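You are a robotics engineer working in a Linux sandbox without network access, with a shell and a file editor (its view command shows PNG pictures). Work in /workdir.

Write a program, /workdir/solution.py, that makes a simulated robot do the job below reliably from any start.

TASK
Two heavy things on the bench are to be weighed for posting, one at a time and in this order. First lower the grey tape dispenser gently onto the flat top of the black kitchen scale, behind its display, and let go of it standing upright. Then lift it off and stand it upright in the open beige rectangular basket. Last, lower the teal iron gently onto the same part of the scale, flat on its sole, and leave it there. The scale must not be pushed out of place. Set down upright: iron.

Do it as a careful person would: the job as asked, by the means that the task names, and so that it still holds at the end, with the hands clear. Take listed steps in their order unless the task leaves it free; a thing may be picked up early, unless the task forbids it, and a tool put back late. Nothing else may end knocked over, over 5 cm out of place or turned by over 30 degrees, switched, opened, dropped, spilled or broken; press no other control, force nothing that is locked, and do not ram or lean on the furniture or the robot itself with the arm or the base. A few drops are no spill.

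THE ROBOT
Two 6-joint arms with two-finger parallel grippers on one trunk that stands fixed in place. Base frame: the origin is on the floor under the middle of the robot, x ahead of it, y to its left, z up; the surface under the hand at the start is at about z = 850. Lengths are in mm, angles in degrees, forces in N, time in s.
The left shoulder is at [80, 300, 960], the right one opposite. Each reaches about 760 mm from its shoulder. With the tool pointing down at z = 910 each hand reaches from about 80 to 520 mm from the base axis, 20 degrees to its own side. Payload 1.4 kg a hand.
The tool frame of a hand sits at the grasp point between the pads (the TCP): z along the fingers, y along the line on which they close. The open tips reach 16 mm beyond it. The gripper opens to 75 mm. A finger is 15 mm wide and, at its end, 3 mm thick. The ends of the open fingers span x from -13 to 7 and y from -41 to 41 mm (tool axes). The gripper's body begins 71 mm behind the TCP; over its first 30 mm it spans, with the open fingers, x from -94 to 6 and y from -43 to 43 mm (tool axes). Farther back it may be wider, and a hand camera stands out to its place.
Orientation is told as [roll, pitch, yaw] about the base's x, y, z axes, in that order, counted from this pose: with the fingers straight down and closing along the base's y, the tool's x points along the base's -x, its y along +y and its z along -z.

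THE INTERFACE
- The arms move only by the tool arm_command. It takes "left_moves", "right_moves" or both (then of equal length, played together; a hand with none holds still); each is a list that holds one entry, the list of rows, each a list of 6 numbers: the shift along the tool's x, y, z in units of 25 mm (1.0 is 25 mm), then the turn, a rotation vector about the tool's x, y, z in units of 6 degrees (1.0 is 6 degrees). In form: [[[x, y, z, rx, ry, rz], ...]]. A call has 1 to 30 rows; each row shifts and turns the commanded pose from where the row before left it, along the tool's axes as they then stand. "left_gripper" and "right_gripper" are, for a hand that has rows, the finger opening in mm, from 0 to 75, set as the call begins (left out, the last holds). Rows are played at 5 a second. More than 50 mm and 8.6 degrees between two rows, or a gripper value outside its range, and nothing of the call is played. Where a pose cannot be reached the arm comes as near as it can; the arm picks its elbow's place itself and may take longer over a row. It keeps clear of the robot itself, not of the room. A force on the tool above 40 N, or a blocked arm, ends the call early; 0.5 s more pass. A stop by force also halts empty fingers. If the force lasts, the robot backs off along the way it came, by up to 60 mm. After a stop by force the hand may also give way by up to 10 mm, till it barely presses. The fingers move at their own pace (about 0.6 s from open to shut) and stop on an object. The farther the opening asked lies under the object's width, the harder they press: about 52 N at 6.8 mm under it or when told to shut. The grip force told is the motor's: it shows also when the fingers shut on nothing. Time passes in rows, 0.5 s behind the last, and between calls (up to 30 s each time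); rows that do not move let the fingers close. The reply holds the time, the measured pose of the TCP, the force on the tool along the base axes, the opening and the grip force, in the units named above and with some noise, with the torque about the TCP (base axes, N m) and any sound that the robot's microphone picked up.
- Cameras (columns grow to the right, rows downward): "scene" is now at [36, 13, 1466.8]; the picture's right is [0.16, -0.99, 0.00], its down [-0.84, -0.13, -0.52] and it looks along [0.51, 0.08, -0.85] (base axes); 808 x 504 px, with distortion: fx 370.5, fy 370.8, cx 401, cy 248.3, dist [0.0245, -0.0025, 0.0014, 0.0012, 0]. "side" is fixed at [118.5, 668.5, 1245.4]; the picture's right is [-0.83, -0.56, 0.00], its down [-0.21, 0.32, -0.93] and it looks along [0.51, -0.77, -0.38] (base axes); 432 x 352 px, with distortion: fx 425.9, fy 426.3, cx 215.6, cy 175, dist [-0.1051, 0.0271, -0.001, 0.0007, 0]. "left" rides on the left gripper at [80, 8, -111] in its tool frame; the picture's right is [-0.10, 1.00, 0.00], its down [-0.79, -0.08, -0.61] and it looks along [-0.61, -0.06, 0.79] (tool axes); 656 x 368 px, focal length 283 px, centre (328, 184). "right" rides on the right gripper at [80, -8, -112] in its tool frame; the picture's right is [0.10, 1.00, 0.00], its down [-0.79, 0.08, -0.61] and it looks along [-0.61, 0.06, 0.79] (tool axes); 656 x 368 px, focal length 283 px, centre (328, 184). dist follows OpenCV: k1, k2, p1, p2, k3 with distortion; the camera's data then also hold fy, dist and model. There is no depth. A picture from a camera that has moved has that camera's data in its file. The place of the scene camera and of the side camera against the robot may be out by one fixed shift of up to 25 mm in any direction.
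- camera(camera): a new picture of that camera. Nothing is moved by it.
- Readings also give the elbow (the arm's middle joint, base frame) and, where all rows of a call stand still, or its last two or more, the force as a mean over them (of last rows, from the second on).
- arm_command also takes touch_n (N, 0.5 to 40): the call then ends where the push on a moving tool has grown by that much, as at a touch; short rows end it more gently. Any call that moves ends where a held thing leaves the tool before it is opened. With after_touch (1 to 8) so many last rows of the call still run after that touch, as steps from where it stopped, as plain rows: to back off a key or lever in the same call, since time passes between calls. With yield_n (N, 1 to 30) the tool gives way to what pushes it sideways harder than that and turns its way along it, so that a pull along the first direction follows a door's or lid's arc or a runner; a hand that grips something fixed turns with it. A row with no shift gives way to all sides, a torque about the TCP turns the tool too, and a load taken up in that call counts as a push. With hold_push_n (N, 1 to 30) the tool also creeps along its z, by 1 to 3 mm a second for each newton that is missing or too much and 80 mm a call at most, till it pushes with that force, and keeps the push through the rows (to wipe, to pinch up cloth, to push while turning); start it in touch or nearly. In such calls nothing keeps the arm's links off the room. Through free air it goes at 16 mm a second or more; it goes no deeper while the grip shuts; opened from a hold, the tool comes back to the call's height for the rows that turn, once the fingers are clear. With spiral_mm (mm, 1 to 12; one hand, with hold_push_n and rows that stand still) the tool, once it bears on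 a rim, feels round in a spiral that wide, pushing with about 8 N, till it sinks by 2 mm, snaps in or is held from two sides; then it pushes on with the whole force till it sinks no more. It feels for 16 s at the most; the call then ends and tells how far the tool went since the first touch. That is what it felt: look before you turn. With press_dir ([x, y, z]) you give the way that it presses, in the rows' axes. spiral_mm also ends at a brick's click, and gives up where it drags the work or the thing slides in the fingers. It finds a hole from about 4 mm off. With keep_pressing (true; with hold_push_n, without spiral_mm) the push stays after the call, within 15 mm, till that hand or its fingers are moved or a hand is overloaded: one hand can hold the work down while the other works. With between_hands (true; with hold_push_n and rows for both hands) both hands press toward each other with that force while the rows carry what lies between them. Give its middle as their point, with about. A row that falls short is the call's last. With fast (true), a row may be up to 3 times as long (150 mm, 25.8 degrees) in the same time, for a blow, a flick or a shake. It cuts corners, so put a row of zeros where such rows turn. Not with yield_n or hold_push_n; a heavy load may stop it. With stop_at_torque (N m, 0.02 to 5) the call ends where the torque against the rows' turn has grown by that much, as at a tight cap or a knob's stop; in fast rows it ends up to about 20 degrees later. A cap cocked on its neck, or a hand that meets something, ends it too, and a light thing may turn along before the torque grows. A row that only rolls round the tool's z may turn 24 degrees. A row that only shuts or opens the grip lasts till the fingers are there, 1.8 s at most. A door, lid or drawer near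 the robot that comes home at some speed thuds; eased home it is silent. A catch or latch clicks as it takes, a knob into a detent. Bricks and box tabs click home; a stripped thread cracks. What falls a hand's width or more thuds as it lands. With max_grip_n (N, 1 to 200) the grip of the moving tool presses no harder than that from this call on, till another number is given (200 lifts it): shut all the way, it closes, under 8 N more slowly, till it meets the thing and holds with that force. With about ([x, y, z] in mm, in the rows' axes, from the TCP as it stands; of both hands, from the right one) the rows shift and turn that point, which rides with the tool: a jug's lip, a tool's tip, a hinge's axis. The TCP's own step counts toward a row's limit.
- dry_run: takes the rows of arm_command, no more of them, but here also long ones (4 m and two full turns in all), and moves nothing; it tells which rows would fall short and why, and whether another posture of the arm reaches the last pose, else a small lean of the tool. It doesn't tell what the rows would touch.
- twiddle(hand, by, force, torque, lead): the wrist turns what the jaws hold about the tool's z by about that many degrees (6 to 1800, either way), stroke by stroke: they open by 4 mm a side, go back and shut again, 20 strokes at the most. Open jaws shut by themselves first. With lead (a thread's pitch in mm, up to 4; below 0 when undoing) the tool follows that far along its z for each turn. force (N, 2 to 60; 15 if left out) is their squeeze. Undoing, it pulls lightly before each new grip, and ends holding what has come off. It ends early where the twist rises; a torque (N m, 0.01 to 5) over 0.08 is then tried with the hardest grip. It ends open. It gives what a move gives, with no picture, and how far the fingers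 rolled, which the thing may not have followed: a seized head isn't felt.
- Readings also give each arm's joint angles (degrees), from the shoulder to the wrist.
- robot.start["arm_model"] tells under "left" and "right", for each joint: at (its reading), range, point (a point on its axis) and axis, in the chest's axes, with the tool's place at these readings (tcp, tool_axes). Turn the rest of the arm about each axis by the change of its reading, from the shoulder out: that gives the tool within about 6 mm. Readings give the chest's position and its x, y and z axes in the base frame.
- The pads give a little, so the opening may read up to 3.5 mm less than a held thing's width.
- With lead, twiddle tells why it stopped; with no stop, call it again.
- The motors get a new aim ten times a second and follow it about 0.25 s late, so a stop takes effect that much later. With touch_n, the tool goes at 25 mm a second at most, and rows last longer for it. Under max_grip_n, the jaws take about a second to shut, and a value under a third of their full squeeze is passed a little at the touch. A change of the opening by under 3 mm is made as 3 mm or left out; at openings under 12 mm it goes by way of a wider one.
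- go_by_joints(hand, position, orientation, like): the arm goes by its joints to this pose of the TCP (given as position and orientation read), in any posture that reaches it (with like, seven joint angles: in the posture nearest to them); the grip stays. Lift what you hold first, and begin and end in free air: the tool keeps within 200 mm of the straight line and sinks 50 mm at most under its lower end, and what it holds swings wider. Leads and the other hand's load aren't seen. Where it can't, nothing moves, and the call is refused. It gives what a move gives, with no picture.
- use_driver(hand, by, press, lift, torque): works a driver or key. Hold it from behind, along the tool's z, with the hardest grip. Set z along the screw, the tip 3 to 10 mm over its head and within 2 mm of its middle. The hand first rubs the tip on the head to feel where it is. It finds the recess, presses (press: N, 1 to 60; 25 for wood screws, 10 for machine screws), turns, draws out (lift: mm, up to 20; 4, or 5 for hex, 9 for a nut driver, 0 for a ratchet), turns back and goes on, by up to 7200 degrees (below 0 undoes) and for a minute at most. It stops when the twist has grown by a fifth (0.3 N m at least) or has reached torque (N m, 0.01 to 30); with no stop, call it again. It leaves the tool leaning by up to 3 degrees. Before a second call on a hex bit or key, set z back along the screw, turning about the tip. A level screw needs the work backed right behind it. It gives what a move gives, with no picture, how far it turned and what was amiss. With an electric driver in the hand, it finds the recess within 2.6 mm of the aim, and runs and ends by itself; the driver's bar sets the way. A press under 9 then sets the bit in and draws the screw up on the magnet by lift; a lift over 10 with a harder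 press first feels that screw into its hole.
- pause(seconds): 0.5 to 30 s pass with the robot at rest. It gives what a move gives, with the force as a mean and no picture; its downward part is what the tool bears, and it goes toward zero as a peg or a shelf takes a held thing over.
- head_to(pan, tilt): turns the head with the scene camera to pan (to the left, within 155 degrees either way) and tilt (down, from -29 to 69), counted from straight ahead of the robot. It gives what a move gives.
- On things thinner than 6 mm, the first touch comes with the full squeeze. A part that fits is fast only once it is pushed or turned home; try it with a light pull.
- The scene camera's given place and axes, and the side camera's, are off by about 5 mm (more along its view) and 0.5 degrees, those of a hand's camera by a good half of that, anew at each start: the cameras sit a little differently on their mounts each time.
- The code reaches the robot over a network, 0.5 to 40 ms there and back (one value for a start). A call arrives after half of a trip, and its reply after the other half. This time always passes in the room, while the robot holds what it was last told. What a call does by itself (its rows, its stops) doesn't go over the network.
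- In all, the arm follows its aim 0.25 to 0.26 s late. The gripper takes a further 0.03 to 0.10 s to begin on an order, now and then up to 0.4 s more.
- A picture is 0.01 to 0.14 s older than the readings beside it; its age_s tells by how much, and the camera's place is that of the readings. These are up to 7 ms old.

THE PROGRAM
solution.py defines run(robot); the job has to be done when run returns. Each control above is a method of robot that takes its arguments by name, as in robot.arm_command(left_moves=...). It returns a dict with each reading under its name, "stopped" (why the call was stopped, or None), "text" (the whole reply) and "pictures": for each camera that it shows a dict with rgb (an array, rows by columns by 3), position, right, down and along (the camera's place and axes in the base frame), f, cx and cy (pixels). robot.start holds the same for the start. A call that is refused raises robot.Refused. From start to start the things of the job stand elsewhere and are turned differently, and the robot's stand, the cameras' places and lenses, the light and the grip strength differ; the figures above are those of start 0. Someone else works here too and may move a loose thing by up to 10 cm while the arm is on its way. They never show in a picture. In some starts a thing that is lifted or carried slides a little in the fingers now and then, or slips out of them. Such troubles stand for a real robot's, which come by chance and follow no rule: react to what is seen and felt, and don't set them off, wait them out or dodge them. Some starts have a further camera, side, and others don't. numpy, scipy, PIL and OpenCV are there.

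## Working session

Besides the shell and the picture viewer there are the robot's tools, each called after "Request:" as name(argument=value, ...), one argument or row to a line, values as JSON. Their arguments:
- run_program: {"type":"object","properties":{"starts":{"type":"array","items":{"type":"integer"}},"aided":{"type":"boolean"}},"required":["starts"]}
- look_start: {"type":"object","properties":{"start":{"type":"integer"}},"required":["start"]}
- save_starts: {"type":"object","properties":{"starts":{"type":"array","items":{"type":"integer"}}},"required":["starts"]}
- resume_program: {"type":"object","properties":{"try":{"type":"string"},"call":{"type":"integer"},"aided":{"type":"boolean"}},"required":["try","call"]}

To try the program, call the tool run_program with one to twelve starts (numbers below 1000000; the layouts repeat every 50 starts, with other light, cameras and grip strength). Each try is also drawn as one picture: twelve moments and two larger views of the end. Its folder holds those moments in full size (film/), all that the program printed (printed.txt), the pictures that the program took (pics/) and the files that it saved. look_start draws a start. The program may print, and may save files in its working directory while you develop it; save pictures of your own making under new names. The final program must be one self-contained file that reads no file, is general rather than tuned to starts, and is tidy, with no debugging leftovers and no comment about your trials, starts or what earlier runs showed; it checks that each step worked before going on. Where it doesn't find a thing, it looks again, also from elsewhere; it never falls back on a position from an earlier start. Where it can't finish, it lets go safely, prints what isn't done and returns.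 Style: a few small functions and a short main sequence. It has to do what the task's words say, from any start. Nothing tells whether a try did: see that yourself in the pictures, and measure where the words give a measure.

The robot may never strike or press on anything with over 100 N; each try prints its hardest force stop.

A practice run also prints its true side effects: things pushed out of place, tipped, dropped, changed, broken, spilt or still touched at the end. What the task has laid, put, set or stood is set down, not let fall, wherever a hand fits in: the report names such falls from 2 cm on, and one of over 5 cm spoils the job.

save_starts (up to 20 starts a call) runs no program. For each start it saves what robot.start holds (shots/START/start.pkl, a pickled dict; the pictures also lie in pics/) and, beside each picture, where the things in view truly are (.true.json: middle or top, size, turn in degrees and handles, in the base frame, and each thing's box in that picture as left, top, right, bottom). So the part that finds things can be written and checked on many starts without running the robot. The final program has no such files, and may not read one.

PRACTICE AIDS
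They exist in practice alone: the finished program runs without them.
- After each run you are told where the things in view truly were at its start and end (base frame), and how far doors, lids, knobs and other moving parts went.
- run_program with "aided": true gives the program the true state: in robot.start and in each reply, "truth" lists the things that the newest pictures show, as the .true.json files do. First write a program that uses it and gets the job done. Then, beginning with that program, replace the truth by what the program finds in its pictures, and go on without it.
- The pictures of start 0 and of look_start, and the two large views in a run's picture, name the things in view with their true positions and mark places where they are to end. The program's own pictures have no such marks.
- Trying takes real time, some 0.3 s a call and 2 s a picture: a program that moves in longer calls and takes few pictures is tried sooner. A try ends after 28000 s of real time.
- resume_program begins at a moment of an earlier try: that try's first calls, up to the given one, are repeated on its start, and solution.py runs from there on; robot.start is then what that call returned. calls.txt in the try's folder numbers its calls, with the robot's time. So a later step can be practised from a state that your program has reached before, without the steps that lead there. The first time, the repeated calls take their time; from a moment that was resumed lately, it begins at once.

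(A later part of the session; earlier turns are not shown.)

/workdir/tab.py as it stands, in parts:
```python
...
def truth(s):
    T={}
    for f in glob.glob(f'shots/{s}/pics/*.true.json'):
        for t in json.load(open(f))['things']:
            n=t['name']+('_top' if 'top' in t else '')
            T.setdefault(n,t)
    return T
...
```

```bash
cd /workdir && cat models.py xlib.py x3.py data.py calib.py mk.sh tab.py mont.py; ls runs
```

```text
from vis import *
def dispenser(q=None):
    P=[]; a,b=74.3,28.4
    for y in ((20,b),(-b,-20)):
        P+=[Part('grey',slab([(-a,.6),(-a,52),(-63,52),(-49,33),(-49,.6)],*y)),
            Part('grey',slab([(-a,.6),(-a,31),(28,31),(28,.6)],*y)),
            Part('grey',slab([(-14,.6),(-14,31),(28,47),(44,47),(a,25),(a,.6)],*y))]
    P+=[Part('grey',box(-74,74,-28,28,.7,14)),Part('grey',box(-74,-58,-20,20,1,55)),Part('grey',box(66,74,-28,28,1,20)),
        Part('tape',slab(disc(28,38,34),-9.8,9.8)),Part('tape',slab([(-68,56),(-68,55.5),(23,71.5),(23,71)],-9.8,9.8)),
        Part('black',slab(disc(28,38,16.3,12),-23.3,23.3))]
    return P
def scale(q=None):
    q=dict(dict(r=18.8,dx0=-98.4,dx1=-73.6,dy=31.4,z0=15.5,z1=18),**(q or {})); g=type('G',(),q)
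    return [Part('scale',rounded(110,85,g.r,g.z1)+rounded(110,85,g.r,g.z0)),Part('lcd',box(g.dx0,g.dx1,-g.dy,g.dy,17,18.8))]
IQ=dict(hr=15,hy=15,hz=129,f0=-66,f1=-56,r0=112,r1=104,r2=75,r1z=108,f2=-40,f1z=118,side=25,z0=6,xn=-138,xh=139,
  w0=3,w1=22,w2=40,w3=52,w4=57,w5=57,w6=52,u0=3,u1=16,u2=29,u3=37,u4=41,u5=41,u6=37,t0=30,t1=45,t2=60,t3=70,t4=72,t5=70,t6=62,xnt=-130,xht=133,bx=-42,by=8,bz=146)
def iron(q=None):
    q=dict(IQ,**(q or {})); g=type('G',(),q)
    xs=[g.xn,-110,-70,-20,40,90,g.xh]; xt=[g.xnt,-105,-67,-20,40,90,g.xht]; pts=[]
    for i in range(7):
        for s in (1,-1): pts+=[(xs[i],s*q['w%d'%i],g.z0),(xt[i],s*q['u%d'%i],q['t%d'%i])]
    line=[(g.f0,0,50),(g.f1,0,g.f1z),(g.f2,0,g.hz),(g.r2,0,g.hz),(g.r1,0,g.r1z),(g.r0,0,50)]
    r=np.array([g.hr,g.hy,g.hr])
    return [Part('teal',pts)]+[Part('white',ball(a,r)+ball(b,r)) for a,b in zip(line,line[1:])]+[Part('teal',box(g.bx-4,g.bx+4,s*g.by-4,s*g.by+4,140,g.bz+4)) for s in (1,-1)]
def basket(q=None):
    q=dict(dict(r=10,hx=100,hy=85,bx=100,by=85,h=70),**(q or {})); g=type('G',(),q)
    return [Part('beige',rounded(g.bx,g.by,g.r,0)+rounded(g.hx,g.hy,g.r,g.h))]
import pickle,sys
np.set_printoptions(precision=1,suppress=True,linewidth=200)
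def fingers(v):
    if not v.near: return None
    g=cv2.GaussianBlur(v.rgb.max(2),(0,0),1)<75; g[:125]=0
    n,lab=cv2.connectedComponents(g.astype(np.uint8)); m=lab==lab[350,330]
    box=np.zeros_like(m); box[135:,100:580]=1
    return cv2.dilate((m&box).astype(np.uint8),np.ones((9,9),np.uint8))>0
class X:
    def __init__(s,robot):
        sys.stdout=open('out.txt','w',buffering=1)
        s.robot=robot; s.log=[]; s.T={}; s.note(robot.start); s.watch='tape dispenser'
    def note(s,r):
        s.log.append(r)
        if 't' in r: s.r=r
        s.T.update({t['name']:t for t in r.get('truth',[]) if 'centre' in t}); return r
    def tp(s,n): t=s.T[n]; return stand(t['centre'][0],t['centre'][1],t['foot_top_z'][0],t['yaw']+(90 if n=='kitchen scale' else 0))
    def tool(s,h): return frame(*pose(s.r,h))
    def say(s,h,lab):
        r=s.r; t=s.T[s.watch]
        print(f"{lab:8s}{r['t']:5.1f}",r[h+'_position'],r[h+'_orientation'],'F',r[h+'_ft_force'],'w',r[h+'_width'],r[h+'_gripper_force'],'|',[int(a) for a in t['centre']],int(t['yaw']),t['tilt'],int(t['foot_top_z'][0]),r['stopped'] or '',[ (k,v) for k,v in r.items() if 'reach' in k or 'sound' in k or 'hear' in k] or '')
    def move(s,h,*Ts,lab='',step=20,turn=4,rest=0,**kw):
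        A=s.tool(h); rows=[]
        for B in Ts:
            rows+=rows_between(A[:3,3],A[:3,:3],B[:3,3],B[:3,:3],step,turn); A=B
        rows+=[[0]*6]*rest
        if 'grip' in kw: kw[h+'_gripper']=kw.pop('grip')
        while rows:
            s.note(s.robot.arm_command(**{h+'_moves':[rows[:30]]},**kw)); rows=rows[30:]
            if s.r['stopped']: break
        s.say(h,lab); return s.r
    def goto(s,h,T,lab='goto'):
        s.note(s.robot.go_by_joints(hand=h,position=[float(x) for x in T[:3,3]],orientation=[float(x) for x in to_rpy(T[:3,:3])])); s.say(h,lab)
    def look(s,c): return View(s.note(s.robot.camera(camera=c))['pictures'][c])
    def park(s):
        mv={}
        for h in ['left','right']:
            p,R=pose(s.r,h); p1=p+[0,0,65]; p2=np.array([p[0],p[1],1060]); R2=rot([0,1,0],-30)@R
            mv[h+'_moves']=[rows_between(p,R,p1,R,n=3)+rows_between(p1,R,p2,R2,n=6)]
        s.note(s.robot.arm_command(**mv))
        s.goto('right',frame([250,-520,1080],tool(-50,20))); s.goto('left',frame([250,520,1080],tool(50,20)))
        s.note(s.robot.head_to(pan=-5,tilt=50)); s.look('scene')
    def refine(s,h,parts,T):
        v=s.look(h); E,sc,rms=fit(v,[(parts,T)],s.r[h+'_position'],[10,10,10,4,4,4],(20,14,10,8,6,4,3,2,1.5,1.5),fingers(v))
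        p=np.array(s.r[h+'_position']); print('   fit',round(sc,2),round(rms,2),apply(E,p)-p,np.degrees(Rot.from_matrix(E[:3,:3]).as_rotvec())); return E@T
    def done(s): pickle.dump(s.log,open('log.pkl','wb'))
def up(T,z): return frame((0,0,z))@T
def run(robot):
    x=X(robot); h='left'
    try:
        x.park()
        D=dispenser(); T=x.tp('tape dispenser')
        rad=np.degrees(np.arctan2(T[1,3]-300,T[0,3]-60)); yaw=x.T['tape dispenser']['yaw']
        flip=0 if np.cos(np.radians(yaw-rad+15))>0 else 180
        G=frame((0,0,20),tool(flip,48))
        pre=frame((0,0,70))@G@frame((0,0,-20))
        x.goto(h,T@pre); x.note(robot.pause(seconds=2.5)); x.move(h,x.tp('tape dispenser')@pre)
        T=x.refine(h,D,x.tp('tape dispenser'))
        x.move(h,T@up(G,40),lab='near'); T=x.refine(h,D,T)
        x.move(h,T@G,lab='at',step=8); x.move(h,T@G,lab='at'); T=x.refine(h,D,T)
        x.move(h,grip=0,rest=5,lab='shut'); T=x.refine(h,D,T); G0=inv(T)@x.tool(h); print(G0[:3,3],to_rpy(G0[:3,:3]))
        x.move(h,up(x.tool(h),70),lab='lift',step=8); T=x.refine(h,D,x.tool(h)@inv(G0)); G=inv(T)@x.tool(h); print(G[:3,3],to_rpy(G[:3,:3]))
        x.note(robot.pause(seconds=2)); x.say(h,'pause')
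        c=x.T['kitchen scale']['centre']; S=stand(c[0]+18,c[1],868,-37+flip)
        x.move(h,up(S@G,40),lab='over'); x.refine(h,D,x.tool(h)@inv(G)); x.look('scene')
        x.move(h,up(S@G,30),lab='over')
        for i in range(14): x.move(h,up(x.tool(h),-4),lab='down',rest=2)
        x.look('scene')
        x.move(h,grip=75,rest=4,lab='open'); x.look(h); 
        x.move(h,up(x.tool(h),90),lab='up'); x.look(h); x.look('scene')
    finally: x.done()
import pickle,glob,numpy as np,json
from vis import *
from kin import *
def load(run):
    """yields (camera name, View, last readings)"""
    log=pickle.load(open(run+'/log.pkl','rb')); out=[]; last=None
    for r in log:
        if 't' in r: last=r
        for c,p in r.get('pictures',{}).items():
            v=View(p); v.name=c; v.read=last; v.truth={t['name']:t for t in r.get('truth',[]) if 'centre' in t}; v.first=r is log[0]; v.run=run
            out.append(v)
    if run.endswith('004_start0'):
        from tab import truth
        for v in out: v.truth=truth(0)
    allT={}
    for v in out: allT.update({k:x for k,x in v.truth.items() if k not in allT}); v.truth=dict(allT,**v.truth)
    return out
def tpose(v,n):
    t=v.truth[n]; return stand(t['centre'][0],t['centre'][1],850,t['yaw']+(90 if n=='kitchen scale' else 0))
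def allviews(): return [v for r in ['runs/004_start0']+sorted(glob.glob('runs/005_*')) for v in load(r) if not v.first]
from data import *
from models import *
from scipy.optimize import least_squares
from scipy.sparse import lil_matrix
np.set_printoptions(precision=1,suppress=True,linewidth=200)
def fingers(v):
    if not v.near: return None
    g=cv2.GaussianBlur(v.rgb.max(2),(0,0),1)<75; g[:125]=0
    n,lab=cv2.connectedComponents(g.astype(np.uint8)); m=lab==lab[350,330]
    box=np.zeros_like(m); box[135:,100:580]=1
    return cv2.dilate((m&box).astype(np.uint8),np.ones((9,9),np.uint8))>0
def initial(v,name,parts):
    T=tpose(v,name); v.hide=fingers(v)
    if v.near: E,sc,rms=fit(v,[(parts,T)],v.read[v.name+'_position'],[10,10,10,4,4,4],(20,14,10,8,6,4,3,2,1.5,1.5),v.hide)
    else: E,sc,rms=fit(v,[(parts,T)],T[:3,3],[20,20,8,.3,.3,.5],(10,6,4,3,2,1.5,1.5))
    return E@T,sc,rms
def sd(view,part,C,uv):
    h=cv2.convexHull(view.pix(apply(C,part.pts)).astype(np.float32),returnPoints=False)[:,0]; q=view.pix(apply(C,part.pts))[h]
    e=np.roll(q,-1,0)-q; L=np.linalg.norm(e,axis=1); k=L>1e-3; n=(e[k]/L[k,None])[:,::-1]*[1,-1]
    return (uv@n.T-(q[k]*n).sum(1)).max(1)
def refine(items,make,q,rounds=3,prior=6):
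    keys=list(q); q0=np.array([q[k] for k in keys],float)
    for rd in range(rounds):
        parts=make(q); obs=[]
        for it in items:
            v,T=it
            P,N,d,w,I=edges(v,parts,T,3 if rd<rounds-1 else 1.9,v.hide,True); k=w>.5
            obs.append((v.pix(P[k])+d[k,None]*N[k],I[k]))
        n=len(keys); cache={}
        def tw(x,T): return frame(T[:3,3]+x[:3],Rot.from_rotvec(x[3:]/100).as_matrix()@T[:3,:3])
        def res(x):
            key=x[:n].tobytes()
            if key not in cache: cache.clear(); cache[key]=make(dict(zip(keys,x[:n])))
            ps=cache[key]; out=[(x[:n]-q0)/prior]
            for j,((v,T),(uv,I)) in enumerate(zip(items,obs)):
                xx=x[n+6*j:n+6*j+6]; C=inv(v.T)@tw(xx,T); r=np.zeros(len(I))
                for i in set(I): r[I==i]=sd(v,ps[i],C,uv[I==i])
                out+=[r,xx/(np.array([5,5,5,2,2,2]) if v.near else np.array([5,5,1,.05,.05,.2]))]
            return np.concatenate(out)
        x0=np.r_[[q[k] for k in keys],np.zeros(6*len(items))]
        S=lil_matrix((len(res(x0)),len(x0))); S[:,:n]=1; a=n
        for j,(uv,I) in enumerate(obs): S[a:a+len(I)+6,n+6*j:n+6*j+6]=1; a+=len(I)+6
        x=x0
        from scipy.optimize._numdiff import approx_derivative
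        for _ in range(3):
            r=res(x); J=approx_derivative(res,x,method='2-point',abs_step=.05,sparsity=S).toarray(); W=1/(1+r**2)
            x=x-np.linalg.solve(J.T@(J*W[:,None])+np.eye(len(x))*.05,J.T@(W*r))
        q=dict(zip(keys,x[:n])); items=[(v,tw(x[n+6*j:n+6*j+6],T)) for j,(v,T) in enumerate(items)]
        print(rd,'rms',np.sqrt(np.mean(np.minimum(res(x)**2,4))),{k:round(float(a),1) for k,a in q.items()},flush=True)
    return q,items
def err(v,T,name):
    E=T@inv(tpose(v,name)); p=np.array(v.read[v.name+'_position']) if v.near else T[:3,3]
    return apply(E,p)-p,np.degrees(Rot.from_matrix(E[:3,:3]).as_rotvec())
cat kin.py vis.py models.py xlib.py $1 | grep -v '^from vis import' > solution.py
import json,glob,pickle,sys
def truth(s):
    T={}
    for f in glob.glob(f'shots/{s}/pics/*.true.json'):
        for t in json.load(open(f))['things']:
            n=t['name']+('_top' if 'top' in t else '')
            T.setdefault(n,t)
    return T
if __name__=='__main__':
  for s in sorted(int(x.split('/')[1]) for x in glob.glob('shots/*')):
    T=truth(s); d=pickle.load(open(f'shots/{s}/start.pkl','rb'))
    o=f'{s:3d} '
    for n in ['tape dispenser','kitchen scale','scrap basket','iron']:
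        t=T.get(n)
        o+= f"{n[:4]} {t['centre'][0]:4.0f} {t['centre'][1]:4.0f} {t['foot_top_z'][0]:3.0f} y{t['yaw']:4.0f} {[int(a) for a in t['size']]}| " if t else f'{n} none | '
    print(o, [int(a) for a in d['left_position']],[int(a) for a in d['right_position']],d['head pan, tilt'], d['pictures']['scene']['position'], round(d['pictures']['scene']['f']), 'side' in d['pictures'])
import sys, cv2, numpy as np
def mont(files, out, cols=2, scale=1.0, labels=None):
    ims=[]
    for i,f in enumerate(files):
        im=cv2.imread(f) if isinstance(f,str) else f.copy()
        if im is None: continue
        im=cv2.resize(im,None,fx=scale,fy=scale,interpolation=cv2.INTER_AREA if scale<1 else cv2.INTER_CUBIC)
        lab=labels[i] if labels else (f[-40:] if isinstance(f,str) else '')
        cv2.putText(im,str(lab),(5,15),0,0.5,(0,0,255),1)
        ims.append(im)
    h=max(i.shape[0] for i in ims); w=max(i.shape[1] for i in ims)
    rows=(len(ims)+cols-1)//cols
    M=np.zeros((rows*h,cols*w,3),np.uint8)
    for k,im in enumerate(ims):
        M[k//cols*h:k//cols*h+im.shape[0],k%cols*w:k%cols*w+im.shape[1]]=im
    cv2.imwrite(out,M)
if __name__=='__main__':
    mont(sys.argv[4:],sys.argv[1],int(sys.argv[2]),float(sys.argv[3]))
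002_start0
003_start0
004_start0
005_start1
005_start12
005_start2
005_start4
005_start6
005_start7
006_start0
007_start1
```

```bash
cd /workdir && python3 tab.py; cat c3.py c4.py; cat runs/007_start1/out.txt; ls runs/007_start1 runs/007_start1/film
```

```text
  0 tape  423  173 850 y  81 [150, 58, 72]| kitc  510  -50 850 y -90 [170, 220, 18]| scra  715  171 850 y-174 [200, 170, 70]| iron  642 -385 850 y  78 [280, 115, 151]|  [396, 297, 886] [398, -301, 884] [9.0, 58.6] [  36.    13.  1466.8] 370 True
  1 tape  400  183 850 y-159 [150, 58, 72]| kitc  510  -50 850 y -90 [170, 220, 18]| scra  794   89 850 y  15 [200, 170, 70]| iron  475 -314 850 y 153 [280, 115, 151]|  [397, 299, 886] [378, -411, 886] [-15.4, 53.9] [  40.8  -23.9 1474. ] 401 True
  2 tape  388  248 850 y -46 [150, 58, 72]| kitc  460    0 850 y -90 [170, 220, 18]| scrap basket none | iron  640 -273 850 y -54 [280, 115, 151]|  [318, 544, 886] [398, -300, 884] [3.8, 44.2] [  56.2    6.8 1490.3] 348 True
  3 tape  352  125 850 y -96 [150, 58, 72]| kitc  460  -50 850 y -90 [170, 220, 18]| scra  687  166 850 y -13 [200, 170, 70]| iron  462 -304 850 y-140 [280, 115, 151]|  [397, 298, 887] [389, -220, 886] [-11.7, 56.5] [  38.5  -17.4 1469.9] 372 True
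  4 tape  373  195 850 y-132 [150, 58, 72]| kitc  460  -50 850 y -90 [170, 220, 18]| scra  717  124 850 y-148 [200, 170, 70]| iron  564 -334 850 y  75 [280, 115, 151]|  [306, 297, 884] [397, -300, 884] [-9.2, 51.7] [  45.9  -14.9 1477.4] 324 True
  5 tape  360  115 850 y  84 [150, 58, 72]| kitc  460 -100 850 y -90 [170, 220, 18]| scra  675   92 850 y -88 [200, 170, 70]| iron  593 -438 850 y -14 [280, 115, 151]|  [396, 297, 885] [398, -303, 884] [-22.2, 56.5] [  33.9  -32.7 1470. ] 326 True
  6 tape  383  255 850 y 136 [150, 58, 72]| kitc  460    0 850 y -90 [170, 220, 18]| scra  769  171 850 y 105 [200, 170, 70]| iron  620 -230 850 y   2 [280, 115, 151]|  [497, 299, 874] [397, -302, 884] [9.6, 50.1] [  47.9   15.9 1480.1] 337 True
  7 tape  368  162 850 y   1 [150, 58, 72]| kitc  460    0 850 y -90 [170, 220, 18]| scra  758  173 850 y-135 [200, 170, 70]| iron  363 -259 850 y -75 [280, 115, 151]|  [394, 300, 892] [498, -303, 879] [-28.1, 53.2] [  34.3  -42.9 1475. ] 361 True
  8 tape  435  243 850 y 132 [150, 58, 72]| kitc  460    0 850 y -90 [170, 220, 18]| scra  710  120 850 y 113 [200, 170, 70]| iron  542 -292 850 y 146 [280, 115, 151]|  [305, 299, 885] [305, -302, 884] [-15.4, 64.3] [  25.3  -19.7 1459. ] 341 True
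  9 tape  376  120 850 y  73 [150, 58, 72]| kitc  460 -100 850 y -90 [170, 220, 18]| scra  727  112 850 y 166 [200, 170, 70]| iron  469 -377 850 y -93 [280, 115, 151]|  [398, 299, 886] [307, -301, 884] [-13.4, 59.4] [  33.6  -18.9 1465.6] 316 True
 10 tape  424   66 850 y-148 [150, 58, 72]| kitc  510 -150 850 y -90 [170, 220, 18]| scra  685   78 850 y  -2 [200, 170, 70]| iron  450 -429 850 y 152 [280, 115, 151]|  [394, 299, 887] [497, -299, 873] [-28.4, 52.8] [  34.7  -43.5 1475.7] 418 True
 11 tape  419  150 850 y  13 [150, 58, 72]| kitc  460    0 850 y -90 [170, 220, 18]| scra  683  185 850 y-180 [200, 170, 70]| iron  398 -243 850 y  84 [280, 115, 151]|  [396, 298, 884] [498, -303, 877] [-21.1, 56.2] [  34.9  -31.2 1470.3] 398 True
 12 tape  446   57 850 y -32 [150, 58, 72]| kitc  460 -150 850 y -90 [170, 220, 18]| scra  712  -31 850 y -62 [200, 170, 70]| iron  613 -395 850 y  92 [280, 115, 151]|  [396, 299, 885] [399, -299, 884] [-5.9, 55.9] [  40.7   -8.9 1470.9] 300 True
 13 tape  458  205 850 y-119 [150, 58, 72]| kitc  560    0 850 y -90 [170, 220, 18]| scra  731  204 850 y 170 [200, 170, 70]| iron  501 -294 850 y 148 [280, 115, 151]|  [397, 301, 885] [377, -408, 884] [-11.8, 55.4] [  40.1  -17.9 1471.6] 373 True
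 14 tape  356   38 850 y 179 [150, 58, 72]| kitc  460 -150 850 y -90 [170, 220, 18]| scra  686   43 850 y 175 [200, 170, 70]| iron  530 -468 850 y-104 [280, 115, 151]|  [399, 302, 885] [397, -299, 884] [-9.8, 53.6] [  43.2  -15.4 1474.4] 346 True
 15 tape  382  112 850 y -68 [150, 58, 72]| kitc  460 -100 850 y -90 [170, 220, 18]| scra  735   95 850 y  81 [200, 170, 70]| iron  470 -365 850 y -44 [280, 115, 151]|  [395, 299, 888] [306, -299, 884] [-26.6, 57.4] [  29.9  -38.  1468.6] 336 True
 16 tape  437  134 850 y-150 [150, 58, 72]| kitc  510 -100 850 y -90 [170, 220, 18]| scrap basket none | iron  634 -438 850 y  37 [280, 115, 151]|  [397, 300, 884] [394, -299, 884] [6.0, 48.4] [  50.9   10.2 1483. ] 325 True
 17 tape  455  143 850 y-177 [150, 58, 72]| kitc  510 -100 850 y -90 [170, 220, 18]| scra  753  114 850 y  92 [200, 170, 70]| iron  585 -406 850 y -28 [280, 115, 151]|  [397, 300, 885] [394, -300, 884] [-7.1, 53.4] [  44.   -11.2 1474.7] 314 True
 18 tape  399   72 850 y-134 [150, 58, 72]| kitc  460 -100 850 y -90 [170, 220, 18]| scra  743   53 850 y -53 [200, 170, 70]| iron  489 -292 850 y-178 [280, 115, 151]|  [393, 299, 889] [379, -406, 885] [-25.9, 56.3] [  31.9  -37.7 1470.2] 378 True
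 19 tape  469  129 850 y 125 [150, 58, 72]| kitc  510  -50 850 y -90 [170, 220, 18]| scra  714  159 850 y  -2 [200, 170, 70]| iron  493 -299 850 y -14 [280, 115, 151]|  [398, 299, 885] [306, -300, 884] [-8.5, 48.3] [  50.5  -14.4 1483.2] 346 True
from data import *
np.set_printoptions(precision=1,suppress=True,linewidth=200)
V=[v for v in load('runs/006_start0') if v.name=='left' and not v.first]
v=V[0]; M=inv(frame(*pose(v.read,'left')))@v.T; print(M[:3,3])
def tri(a,b,s):
    da=M[:3,:3]@v.rays([a])[0]; db=M[:3,:3]@v.rays([b])[0]
    t=np.linalg.lstsq(np.c_[da,-db],np.array([0,37.5*s,0]),rcond=None)[0]
    return M[:3,3]+t[0]*da,M[:3,3]+t[1]*db
for n,a,b,s in [('tip',(247.5,163),(321,156.5),-1),('outer',(115,309),(240,304.5),-1),('knee',(127.5,287),(246.5,279.5),-1),('inner',(176.5,307),(306,300.5),-1),('tipR',(401.5,150),(325,156.5),1),('kneeR',(512,250),(394,266),1),('plate',(556,311),(410,320),1),('plate2',(332,308),(200,312),1)]: print(n,*tri(a,b,s))
def on_y(a,y): d=M[:3,:3]@v.rays([a])[0]; return M[:3,3]+d*(y-M[1,3])/d[1]
for a in [(250,164),(255,180),(253,340),(191,284),(230,342)]: print(a,on_y(a,-37.5))
for a in [(398,152),(399,175),(418,298),(455,268)]: print(a,on_y(a,37.5))
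# the camera cube from the side and scene pictures
import json
for run in ['runs/004_start0']:
  W=load(run); a=[w for w in W if w.name=='scene'][2]; b=[w for w in W if w.name=='side'][1]
  Tt=frame(*pose(a.read,'left'))
  for p in [(80,8,-111),(88,8,-121),(-20,0,-135),(0,0,0),(-44,0,-100)]: print(p,b.project(apply(Tt,p)))
from data import *
np.set_printoptions(precision=2,suppress=True,linewidth=200)
log=[r for r in pickle.load(open('runs/007_start1/log.pkl','rb')) if 't' in r]
m=log[0]['arm_model']['left']
def jac(q):
    p0,R0_=fk(m,q); J=[]
    for i in (0,1,3,4,5,6):
        q1=np.array(q,float); q1[i]+=.01; p,R=fk(m,q1); J.append(np.r_[(p-p0)/1000,Rot.from_matrix(R@R0_.T).as_rotvec()]/np.radians(.01))
    return np.array(J).T
for r in log[7:]:
    q=np.array(r['left_joint angles']); J=jac(q); tau=J.T@np.r_[r['left_ft_force'],r['left_moment']]
    print(r['t'],q[[0,1,3,4,5,6]],'tau',tau,'unit',J.T@[0,0,-6.08,0,0,0])
goto      3.4 [250.6, -519.7, 1078.7] [0.1, -20.2, -49.6] F [0.5, 0.3, -0.5] w 74.9 0.0 | [400, 183, 886] -159 0 850  
goto      4.7 [249.8, 520.0, 1079.4] [0.3, -20.3, 49.7] F [-4.3, -4.1, -6.7] w 74.9 0.0 | [400, 183, 886] -159 0 850  
goto      7.6 [386.6, 176.2, 952.7] [0.1, -47.4, 20.6] F [2.7, -1.6, 1.2] w 74.9 0.1 | [429, 137, 886] -162 0 850  
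         12.1 [439.7, 98.3, 954.7] [-0.4, -48.2, 21.3] F [-4.1, 5.0, -2.3] w 74.9 0.0 | [454, 101, 886] -159 0 850  
   fit 0.48 0.54 [3.  0.6 1.4] [-0.3  0.1  0.3]
near     13.5 [457.9, 99.8, 916.8] [-0.8, -48.9, 22.4] F [-0.2, -0.1, 1.4] w 74.9 0.0 | [454, 101, 886] -159 0 850  
   fit 0.36 0.61 [ 1.2  2.1 -0.4] [-0.1  1.   0.3]
at       15.5 [457.9, 102.9, 873.9] [-0.2, -47.0, 21.7] F [-3.7, 0.6, 3.6] w 74.9 0.0 | [454, 101, 886] -159 0 850  
at       16.2 [457.8, 102.8, 873.8] [-0.2, -47.0, 21.7] F [-1.6, -1.3, 5.7] w 74.9 0.1 | [454, 101, 886] -159 0 850  
   fit 0.24 0.58 [ 0.5  0.6 -0.8] [0.7 0.5 0.8]
shut     18.2 [457.9, 101.5, 873.7] [-0.5, -46.8, 21.6] F [-0.8, -0.6, 4.9] w 58.0 49.8 | [454, 101, 886] -159 0 850  
   fit 0.24 0.77 [-0.3  0.9  0.3] [0.2 0.5 0.6]
[ 0.8  3.1 23.2] [ -2.2 -48.6 179.9]
lift     20.8 [441.2, 109.8, 900.6] [6.3, -41.5, 16.4] F [-0.7, -1.1, -8.9] w 58.0 49.9 | [438, 108, 911] -159 8 866  
   fit 0.27 0.73 [ 0.6 -0.   0.4] [ 0.2 -0.1  0. ]
[ 1.3  2.8 22.7] [ -2.3 -48.4 179.9]
pause    23.5 [441.4, 109.7, 900.9] [6.3, -41.5, 16.5] F [-0.9, -1.4, -9.2] w 58.0 49.9 | [438, 108, 911] -159 7 866  
over     27.2 [519.1, -42.2, 934.1] [-0.2, -46.1, -38.2] F [-8.0, 5.1, -7.2] w 58.0 49.9 | [514, -41, 943] 141 1 905  
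   fit 0.24 0.8 [-2.   1.2 -2.1] [ 0.4  1.5 -0.1]
over     28.3 [527.9, -51.9, 923.9] [-1.7, -48.1, -37.6] F [-0.9, 0.4, -3.3] w 58.0 49.7 | [523, -49, 933] 141 1 895  
down     29.4 [528.4, -51.8, 921.8] [-1.7, -48.1, -37.6] F [0.3, -0.6, -3.6] w 58.0 49.9 | [523, -49, 930] 141 1 893  
down     30.6 [529.1, -52.5, 917.6] [-1.7, -48.1, -37.6] F [0.8, -1.6, -4.7] w 58.0 50.1 | [524, -50, 926] 141 1 889  
down     31.7 [528.7, -52.1, 912.3] [-1.7, -48.0, -37.6] F [0.2, -1.0, -4.0] w 58.0 50.0 | [524, -50, 921] 141 1 884  
down     32.8 [529.6, -52.8, 909.2] [-1.7, -48.1, -37.6] F [0.5, -0.7, -3.2] w 58.0 50.6 | [525, -50, 918] 141 1 881  
down     34.0 [529.4, -52.7, 905.3] [-1.7, -48.1, -37.6] F [-0.7, 0.6, -5.0] w 58.0 50.1 | [524, -50, 914] 141 1 877  
down     35.1 [530.1, -53.2, 901.1] [-1.7, -48.1, -37.5] F [0.5, 0.3, -4.0] w 58.0 50.8 | [525, -50, 910] 141 1 872  
down     36.2 [530.7, -53.4, 897.0] [-1.7, -48.1, -37.5] F [-0.2, -0.9, -4.0] w 58.0 50.4 | [526, -50, 905] 141 1 868  
down     37.4 [530.9, -53.4, 896.5] [-1.7, -48.2, -37.5] F [-0.1, -0.9, -2.1] w 58.0 49.7 | [526, -51, 905] 141 1 868  
down     38.5 [530.4, -53.7, 896.5] [-1.7, -48.2, -37.5] F [-0.9, -0.1, -0.2] w 58.0 49.9 | [526, -51, 905] 141 1 868  
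down     39.6 [530.6, -53.9, 896.0] [-1.7, -48.3, -37.5] F [0.0, -1.1, 1.0] w 58.0 49.7 | [526, -51, 905] 141 1 868  
down     40.8 [531.1, -53.8, 895.6] [-1.7, -48.4, -37.5] F [-1.1, -0.4, 2.8] w 58.0 50.0 | [526, -51, 905] 141 1 868  
down     41.9 [531.3, -54.0, 895.5] [-1.6, -48.5, -37.5] F [-0.2, -1.2, 3.2] w 58.0 50.3 | [526, -51, 905] 141 1 868  
down     43.0 [531.7, -54.2, 895.3] [-1.6, -48.6, -37.5] F [-0.6, -0.6, 7.2] w 58.0 49.6 | [527, -51, 905] 141 1 868  
down     44.1 [532.1, -54.3, 895.4] [-1.6, -48.7, -37.3] F [-1.2, 0.0, 6.8] w 58.0 49.8 | [527, -51, 905] 141 1 868  
open     45.7 [551.2, -69.6, 916.3] [-1.8, -56.5, -37.4] F [-2.8, 1.4, 2.2] w 74.9 0.1 | [530, -52, 904] 140 0 868  
up       47.3 [552.9, -69.6, 987.2] [-1.9, -55.5, -37.4] F [-3.3, 1.7, -3.9] w 74.9 0.0 | [530, -52, 904] 140 0 868  
runs/007_start1:
calls.txt
film
film.png
log.pkl
out.txt
pics
printed.txt
solution.py

runs/007_start1/film:
00_0s.png
01_6s.png
02_6s.png
03_12s.png
04_18s.png
05_24s.png
06_33s.png
07_38s.png
08_44s.png
09_44s.png
10_47s.png
11_47s.png
```

View /workdir/start0/pics/000_scene.png

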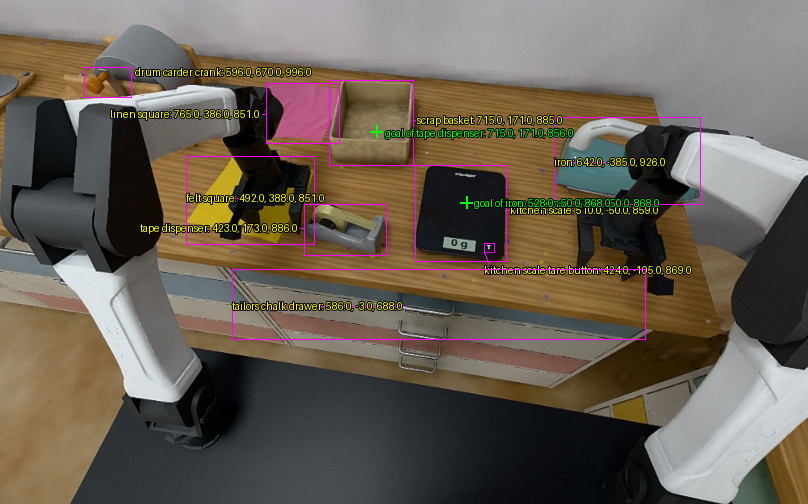

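```bash
cd /workdir && ls runs/007_start1/pics | head -50; python3 mont.py tmp/a.png 2 0.9 runs/007_start1/film/04_18s.png runs/007_start1/film/07_38s.png; python3 -c "
import cv2;print(cv2.imread('/workdir/runs/007_start1/film/04_18s.png').shape)"; cat runs/007_start1/printed.txt | head -30; cat runs/007_start1/calls.txt | head -20
```

```text
000_left.json
000_left.png
000_right.json
000_right.png
000_scene.json
000_scene.png
000_side.json
000_side.png
006_scene.json
006_scene.png
011_left.json
011_left.png
013_left.json
013_left.png
016_left.json
016_left.png
019_left.json
019_left.png
021_left.json
021_left.png
025_left.json
025_left.png
026_scene.json
026_scene.png
045_scene.json
045_scene.png
047_left.json
047_left.png
049_left.json
049_left.png
050_scene.json
050_scene.png
(400, 640, 3)
1 2.4 s arm_command
2 3.4 s go_by_joints
3 4.7 s go_by_joints
4 5.8 s head_to
5 5.9 s camera
6 7.6 s go_by_joints
7 10.6 s pause
8 12.1 s arm_command
9 12.2 s camera
10 13.5 s arm_command
11 13.5 s camera
12 15.5 s arm_command
13 16.2 s arm_command
14 16.2 s camera
15 18.2 s arm_command
16 18.2 s camera
17 20.8 s arm_command
18 20.8 s camera
19 23.5 s pause
20 27.2 s arm_command
```

View /workdir/runs/007_start1/film.png

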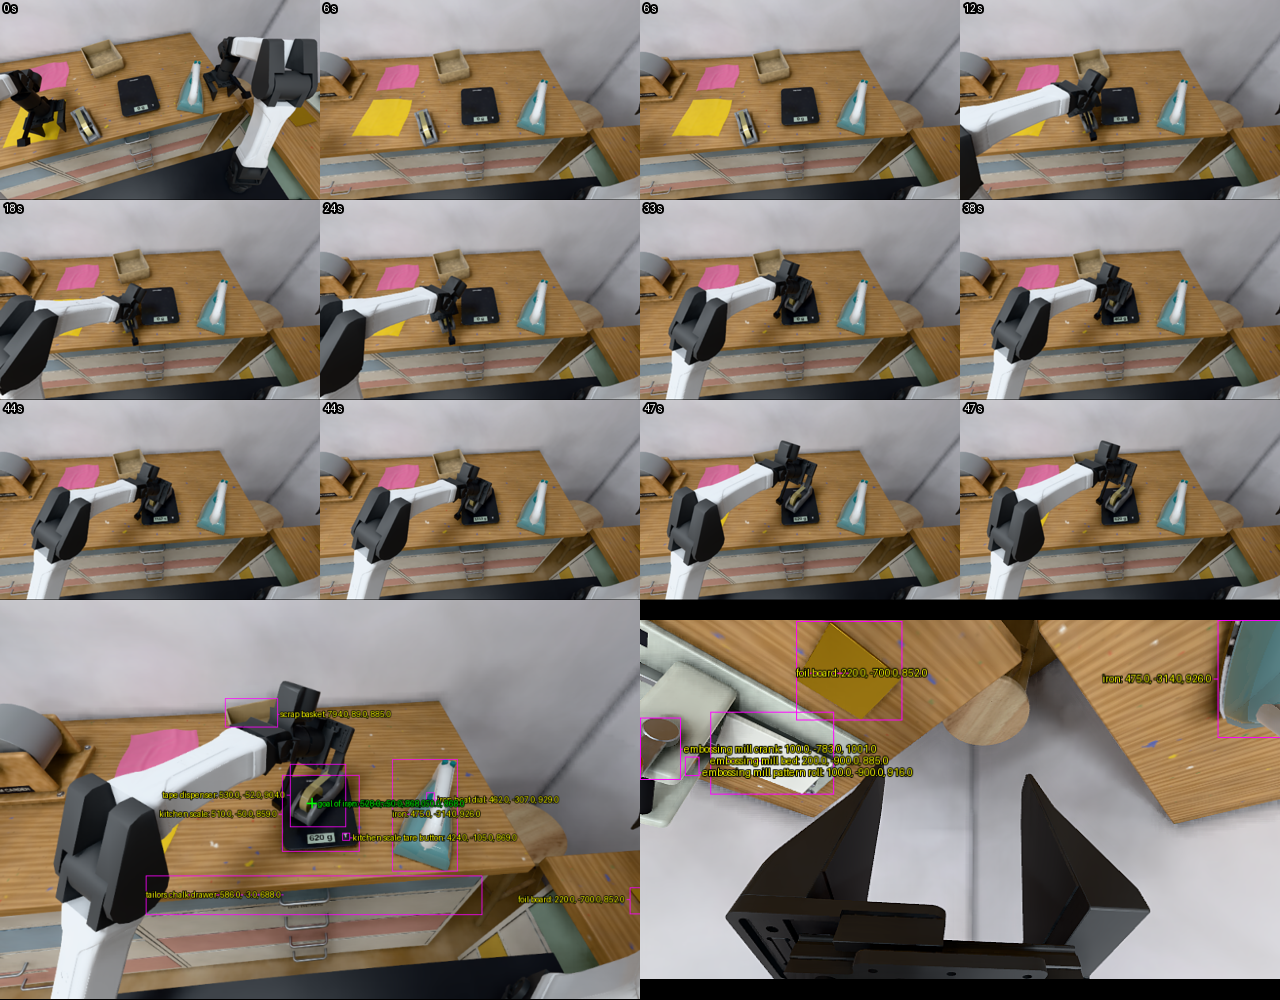

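```bash
cd /workdir && mkdir -p src && cat > src/geo.py <<'EOF'
import cv2
import numpy as np
from scipy import ndimage
from scipy.spatial import ConvexHull
from scipy.spatial.transform import Rotation

inv = np.linalg.inv
DOWN = np.diag([-1.0, 1.0, -1.0, 1.0])


def shift(x=0.0, y=0.0, z=0.0):
    """Translation as a 4x4 pose; arrays give a stack of poses."""
    xyz = np.stack(np.broadcast_arrays(x, y, z), -1)
    T = np.tile(np.eye(4), xyz.shape[:-1] + (1, 1))
    T[..., :3, 3] = xyz
    return T


def turn(axis, degrees):
    """Rotation about 'x', 'y' or 'z' as a 4x4 pose; an array gives a stack of poses."""
    a = np.radians(degrees)
    i, j = {'x': (1, 2), 'y': (2, 0), 'z': (0, 1)}[axis]
    T = np.tile(np.eye(4), np.shape(a) + (1, 1))
    T[..., i, i] = T[..., j, j] = np.cos(a)
    T[..., j, i], T[..., i, j] = np.sin(a), -np.sin(a)
    return T


def frame(position, rotvec):
    T = shift(*position)
    T[:3, :3] = Rotation.from_rotvec(rotvec).as_matrix()
    return T


def rotvec(T):
    return Rotation.from_matrix(T[:3, :3]).as_rotvec()


def standing(x, y, z, yaw):
    return shift(x, y, z) @ turn('z', yaw)


def yaw_of(T):
    return np.degrees(np.arctan2(T[..., 1, 0], T[..., 0, 0]))


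def lean_of(T):
    return np.degrees(np.arccos(np.clip(T[..., 2, 2], -1, 1)))


def wrap(degrees, period=360):
    return (degrees + period / 2) % period - period / 2


def apply(T, points):
    return np.asarray(points, float) @ np.swapaxes(T[..., :3, :3], -1, -2) + T[..., None, :3, 3]


def gap(A, B):
    """Distance (mm) and angle (degrees) between two poses."""
    return np.linalg.norm(A[:3, 3] - B[:3, 3]), np.degrees(np.linalg.norm(rotvec(inv(A) @ B)))


def blend(A, B, share):
    T = A @ frame((0, 0, 0), share * rotvec(inv(A) @ B))
    T[:3, 3] = A[:3, 3] + share * (B[:3, 3] - A[:3, 3])
    return T


def grid(*axes):
    return [a.ravel() for a in np.meshgrid(*axes, indexing='ij')]


# ---------------------------------------------------------------- arm geometry

BASES = {'left': np.array([60.0, 300.0, 960.0]), 'right': np.array([60.0, -300.0, 960.0])}
SHOULDER, UPPER_ARM, FOREARM, WRIST, HAND, HAND_OFFSET, ELBOW_BEND = 20.0, 264.0, 252.2, 74.0, 166.3, 44.0, 13.76
JOINT_LOW = np.array([-120, -88, 0, -88, -88, -118])
JOINT_HIGH = np.array([120, 118, 175, 88, 88, 118])


def link_frames(side, q):
    """Frames at the six joints and at the TCP."""
    steps = [shift(*BASES[side]) @ turn('z', q[0]), shift(SHOULDER) @ turn('y', q[1]),
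             shift(z=UPPER_ARM) @ turn('y', q[2] - ELBOW_BEND), shift(z=FOREARM) @ turn('y', q[3] + ELBOW_BEND),
             shift(z=WRIST) @ turn('x', -q[4]), turn('z', q[5]), shift(HAND_OFFSET, 0, HAND)]
    frames = [steps[0]]
    for step in steps[1:]:
        frames.append(frames[-1] @ step)
    return frames


def jacobian(side, q):
    """TCP motion (m, rad) per radian of each joint."""
    frames = link_frames(side, q)
    axes = np.array([F[:3, i] for F, i in zip(frames, (2, 1, 1, 1, 0, 2))]) * [[1], [1], [1], [1], [-1], [1]]
    levers = (frames[-1][:3, 3] - np.array([F[:3, 3] for F in frames[:6]])) / 1000
    return np.hstack([np.cross(axes, levers), axes]).T


def joints_for(side, T):
    """Joint angles for a TCP pose (or a stack of them), and the mm of stretch that the arm has left."""
    x, y, z = (T[..., :3, i] for i in range(3))
    w = T[..., :3, 3] - HAND * z - HAND_OFFSET * x - BASES[side]
    azimuth = np.arctan2(w[..., 1], w[..., 0])
    c, s = np.cos(azimuth), np.sin(azimuth)
    pitch = np.arctan2(z[..., 0] * c + z[..., 1] * s, z[..., 2]) % (2 * np.pi)
    out = np.hypot(w[..., 0], w[..., 1]) - SHOULDER - WRIST * np.sin(pitch)
    up = w[..., 2] - WRIST * np.cos(pitch)
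    span = np.hypot(out, up)
    elbow = np.arccos(np.clip((span ** 2 - UPPER_ARM ** 2 - FOREARM ** 2) / (2 * UPPER_ARM * FOREARM), -1, 1))
    shoulder = np.arctan2(out, up) - np.arctan2(FOREARM * np.sin(elbow), UPPER_ARM + FOREARM * np.cos(elbow))
    elbow = elbow + np.radians(ELBOW_BEND)
    swing = np.arcsin(np.clip(z[..., 1] * c - z[..., 0] * s, -1, 1))
    across = np.stack([-np.cos(pitch) * c, -np.cos(pitch) * s, np.sin(pitch)], -1)
    roll = np.arctan2((y * across).sum(-1), -(x * across).sum(-1))
    q = np.stack([azimuth, shoulder, elbow, pitch - shoulder - elbow, swing, roll], -1)
    return np.degrees(q), UPPER_ARM + FOREARM - span


def ease(side, T):
    """How far a TCP pose is inside the arm's reach: the least of spare stretch (mm) and spare joint travel (degrees)."""
    q, stretch = joints_for(side, T)
    return np.minimum(stretch, np.minimum(q - JOINT_LOW, JOINT_HIGH - q).min(-1))
EOF
cat > p1.py <<'EOF'
import sys; sys.path.insert(0,'src')
from geo import *
from tab import truth
np.set_printoptions(precision=1,suppress=True,linewidth=200)
q=np.array([10,30,80,20,15,40.]); print(joints_for('right',link_frames('right',q)[-1]))
roll,pitch,flip=grid(np.arange(-50,51,5),np.arange(-45,46,5),[0,180])
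G=shift(10,0,129)@turn('x',roll)@turn('y',pitch)@turn('z',flip)@DOWN
for s in range(20):
    t=truth(s); i=t['iron']; c=t['kitchen scale']['centre']
    I=standing(i['centre'][0],i['centre'][1],850,i['yaw'])
    e0=np.minimum(ease('right',I@G),ease('right',shift(z=45)@I@G))
    out=[]
    for lim in (10,25,40):
        best=(-99,)
        for yaw in [b+d for b in (90,-90) for d in range(-lim,lim+1,5)]:
            S=standing(c[0]+18,c[1],868,yaw)
            e=np.minimum(e0,np.minimum(ease('right',S@G),ease('right',shift(z=27)@S@G)))
            k=e.argmax()
            if e[k]>best[0]: best=(round(e[k]),yaw,int(roll[k]),int(pitch[k]),int(flip[k]))
        out.append(best)
    print(s,int(np.hypot(I[0,3]-60,I[1,3]+300)),int(i['yaw']),int(np.hypot(c[0]-42,c[1]+300)),out)
EOF
python3 p1.py
```

```text
(array([10., 30., 80., 20., 15., 40.]), np.float64(83.81995232211688))
0 588 78 530 [(40, 100, -50, 20, 0), (40, 100, -50, 20, 0), (40, 100, -50, 20, 0)]
1 415 153 530 [(41, -100, 15, 45, 180), (46, -115, 10, 45, 180), (48, -130, 5, 45, 180)]
2 580 -54 514 [(10, -80, 50, -30, 180), (22, -65, 50, -5, 0), (42, 50, 30, -45, 0)]
3 402 -140 487 [(56, -100, 45, 20, 180), (56, -110, 45, 20, 180), (56, -110, 45, 20, 180)]
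4 505 75 487 [(47, 100, -50, 15, 0), (49, 110, -45, 15, 0), (49, 110, -45, 15, 0)]
5 550 -14 463 [(50, 80, -40, -45, 0), (50, 65, -40, -45, 0), (50, 50, -40, -45, 0)]
6 564 2 514 [(31, 80, -50, -45, 0), (31, 65, -50, -45, 0), (41, 50, 35, -45, 0)]
7 305 -75 514 [(32, -80, 45, -15, 180), (37, -65, 40, -20, 180), (44, -50, 45, 20, 0)]
8 482 146 514 [(36, -100, 5, 45, 180), (42, -115, 0, 45, 180), (47, -130, -10, 45, 180)]
9 416 -93 463 [(36, -80, 50, -30, 180), (43, -65, 45, 25, 0), (50, -55, 45, 20, 0)]
10 410 152 491 [(50, -100, 25, 45, 180), (53, -105, 25, 45, 180), (54, -130, 15, 45, 180)]
11 342 84 514 [(46, 95, -40, -10, 0), (48, 110, -45, 10, 0), (48, 110, -45, 10, 0)]
12 561 92 444 [(31, 100, -50, -25, 180), (44, 115, -50, -20, 180), (48, 120, -50, -20, 180)]
13 441 148 598 [(27, -100, 25, 45, 180), (28, -115, 20, 45, 180), (37, 130, -45, 10, 180)]
14 499 -104 444 [(38, -80, 45, 35, 0), (47, -65, 45, 25, 0), (47, -65, 45, 25, 0)]
15 415 -44 463 [(38, 80, -10, -45, 0), (42, 65, -5, -45, 0), (47, 50, 5, -45, 0)]
16 590 37 508 [(55, 80, -35, -45, 0), (59, 65, -40, -40, 0), (59, 50, -40, -40, 0)]
17 535 -28 508 [(32, 80, -10, -45, 0), (37, 65, -5, -45, 0), (42, 50, 0, -45, 0)]
18 429 -178 463 [(57, -100, 25, 45, 180), (60, -115, 25, 45, 180), (60, -130, 25, 45, 180)]
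19 433 -14 530 [(50, 80, -25, -45, 0), (50, 75, -20, -45, 0), (51, 50, -15, -45, 0)]
```

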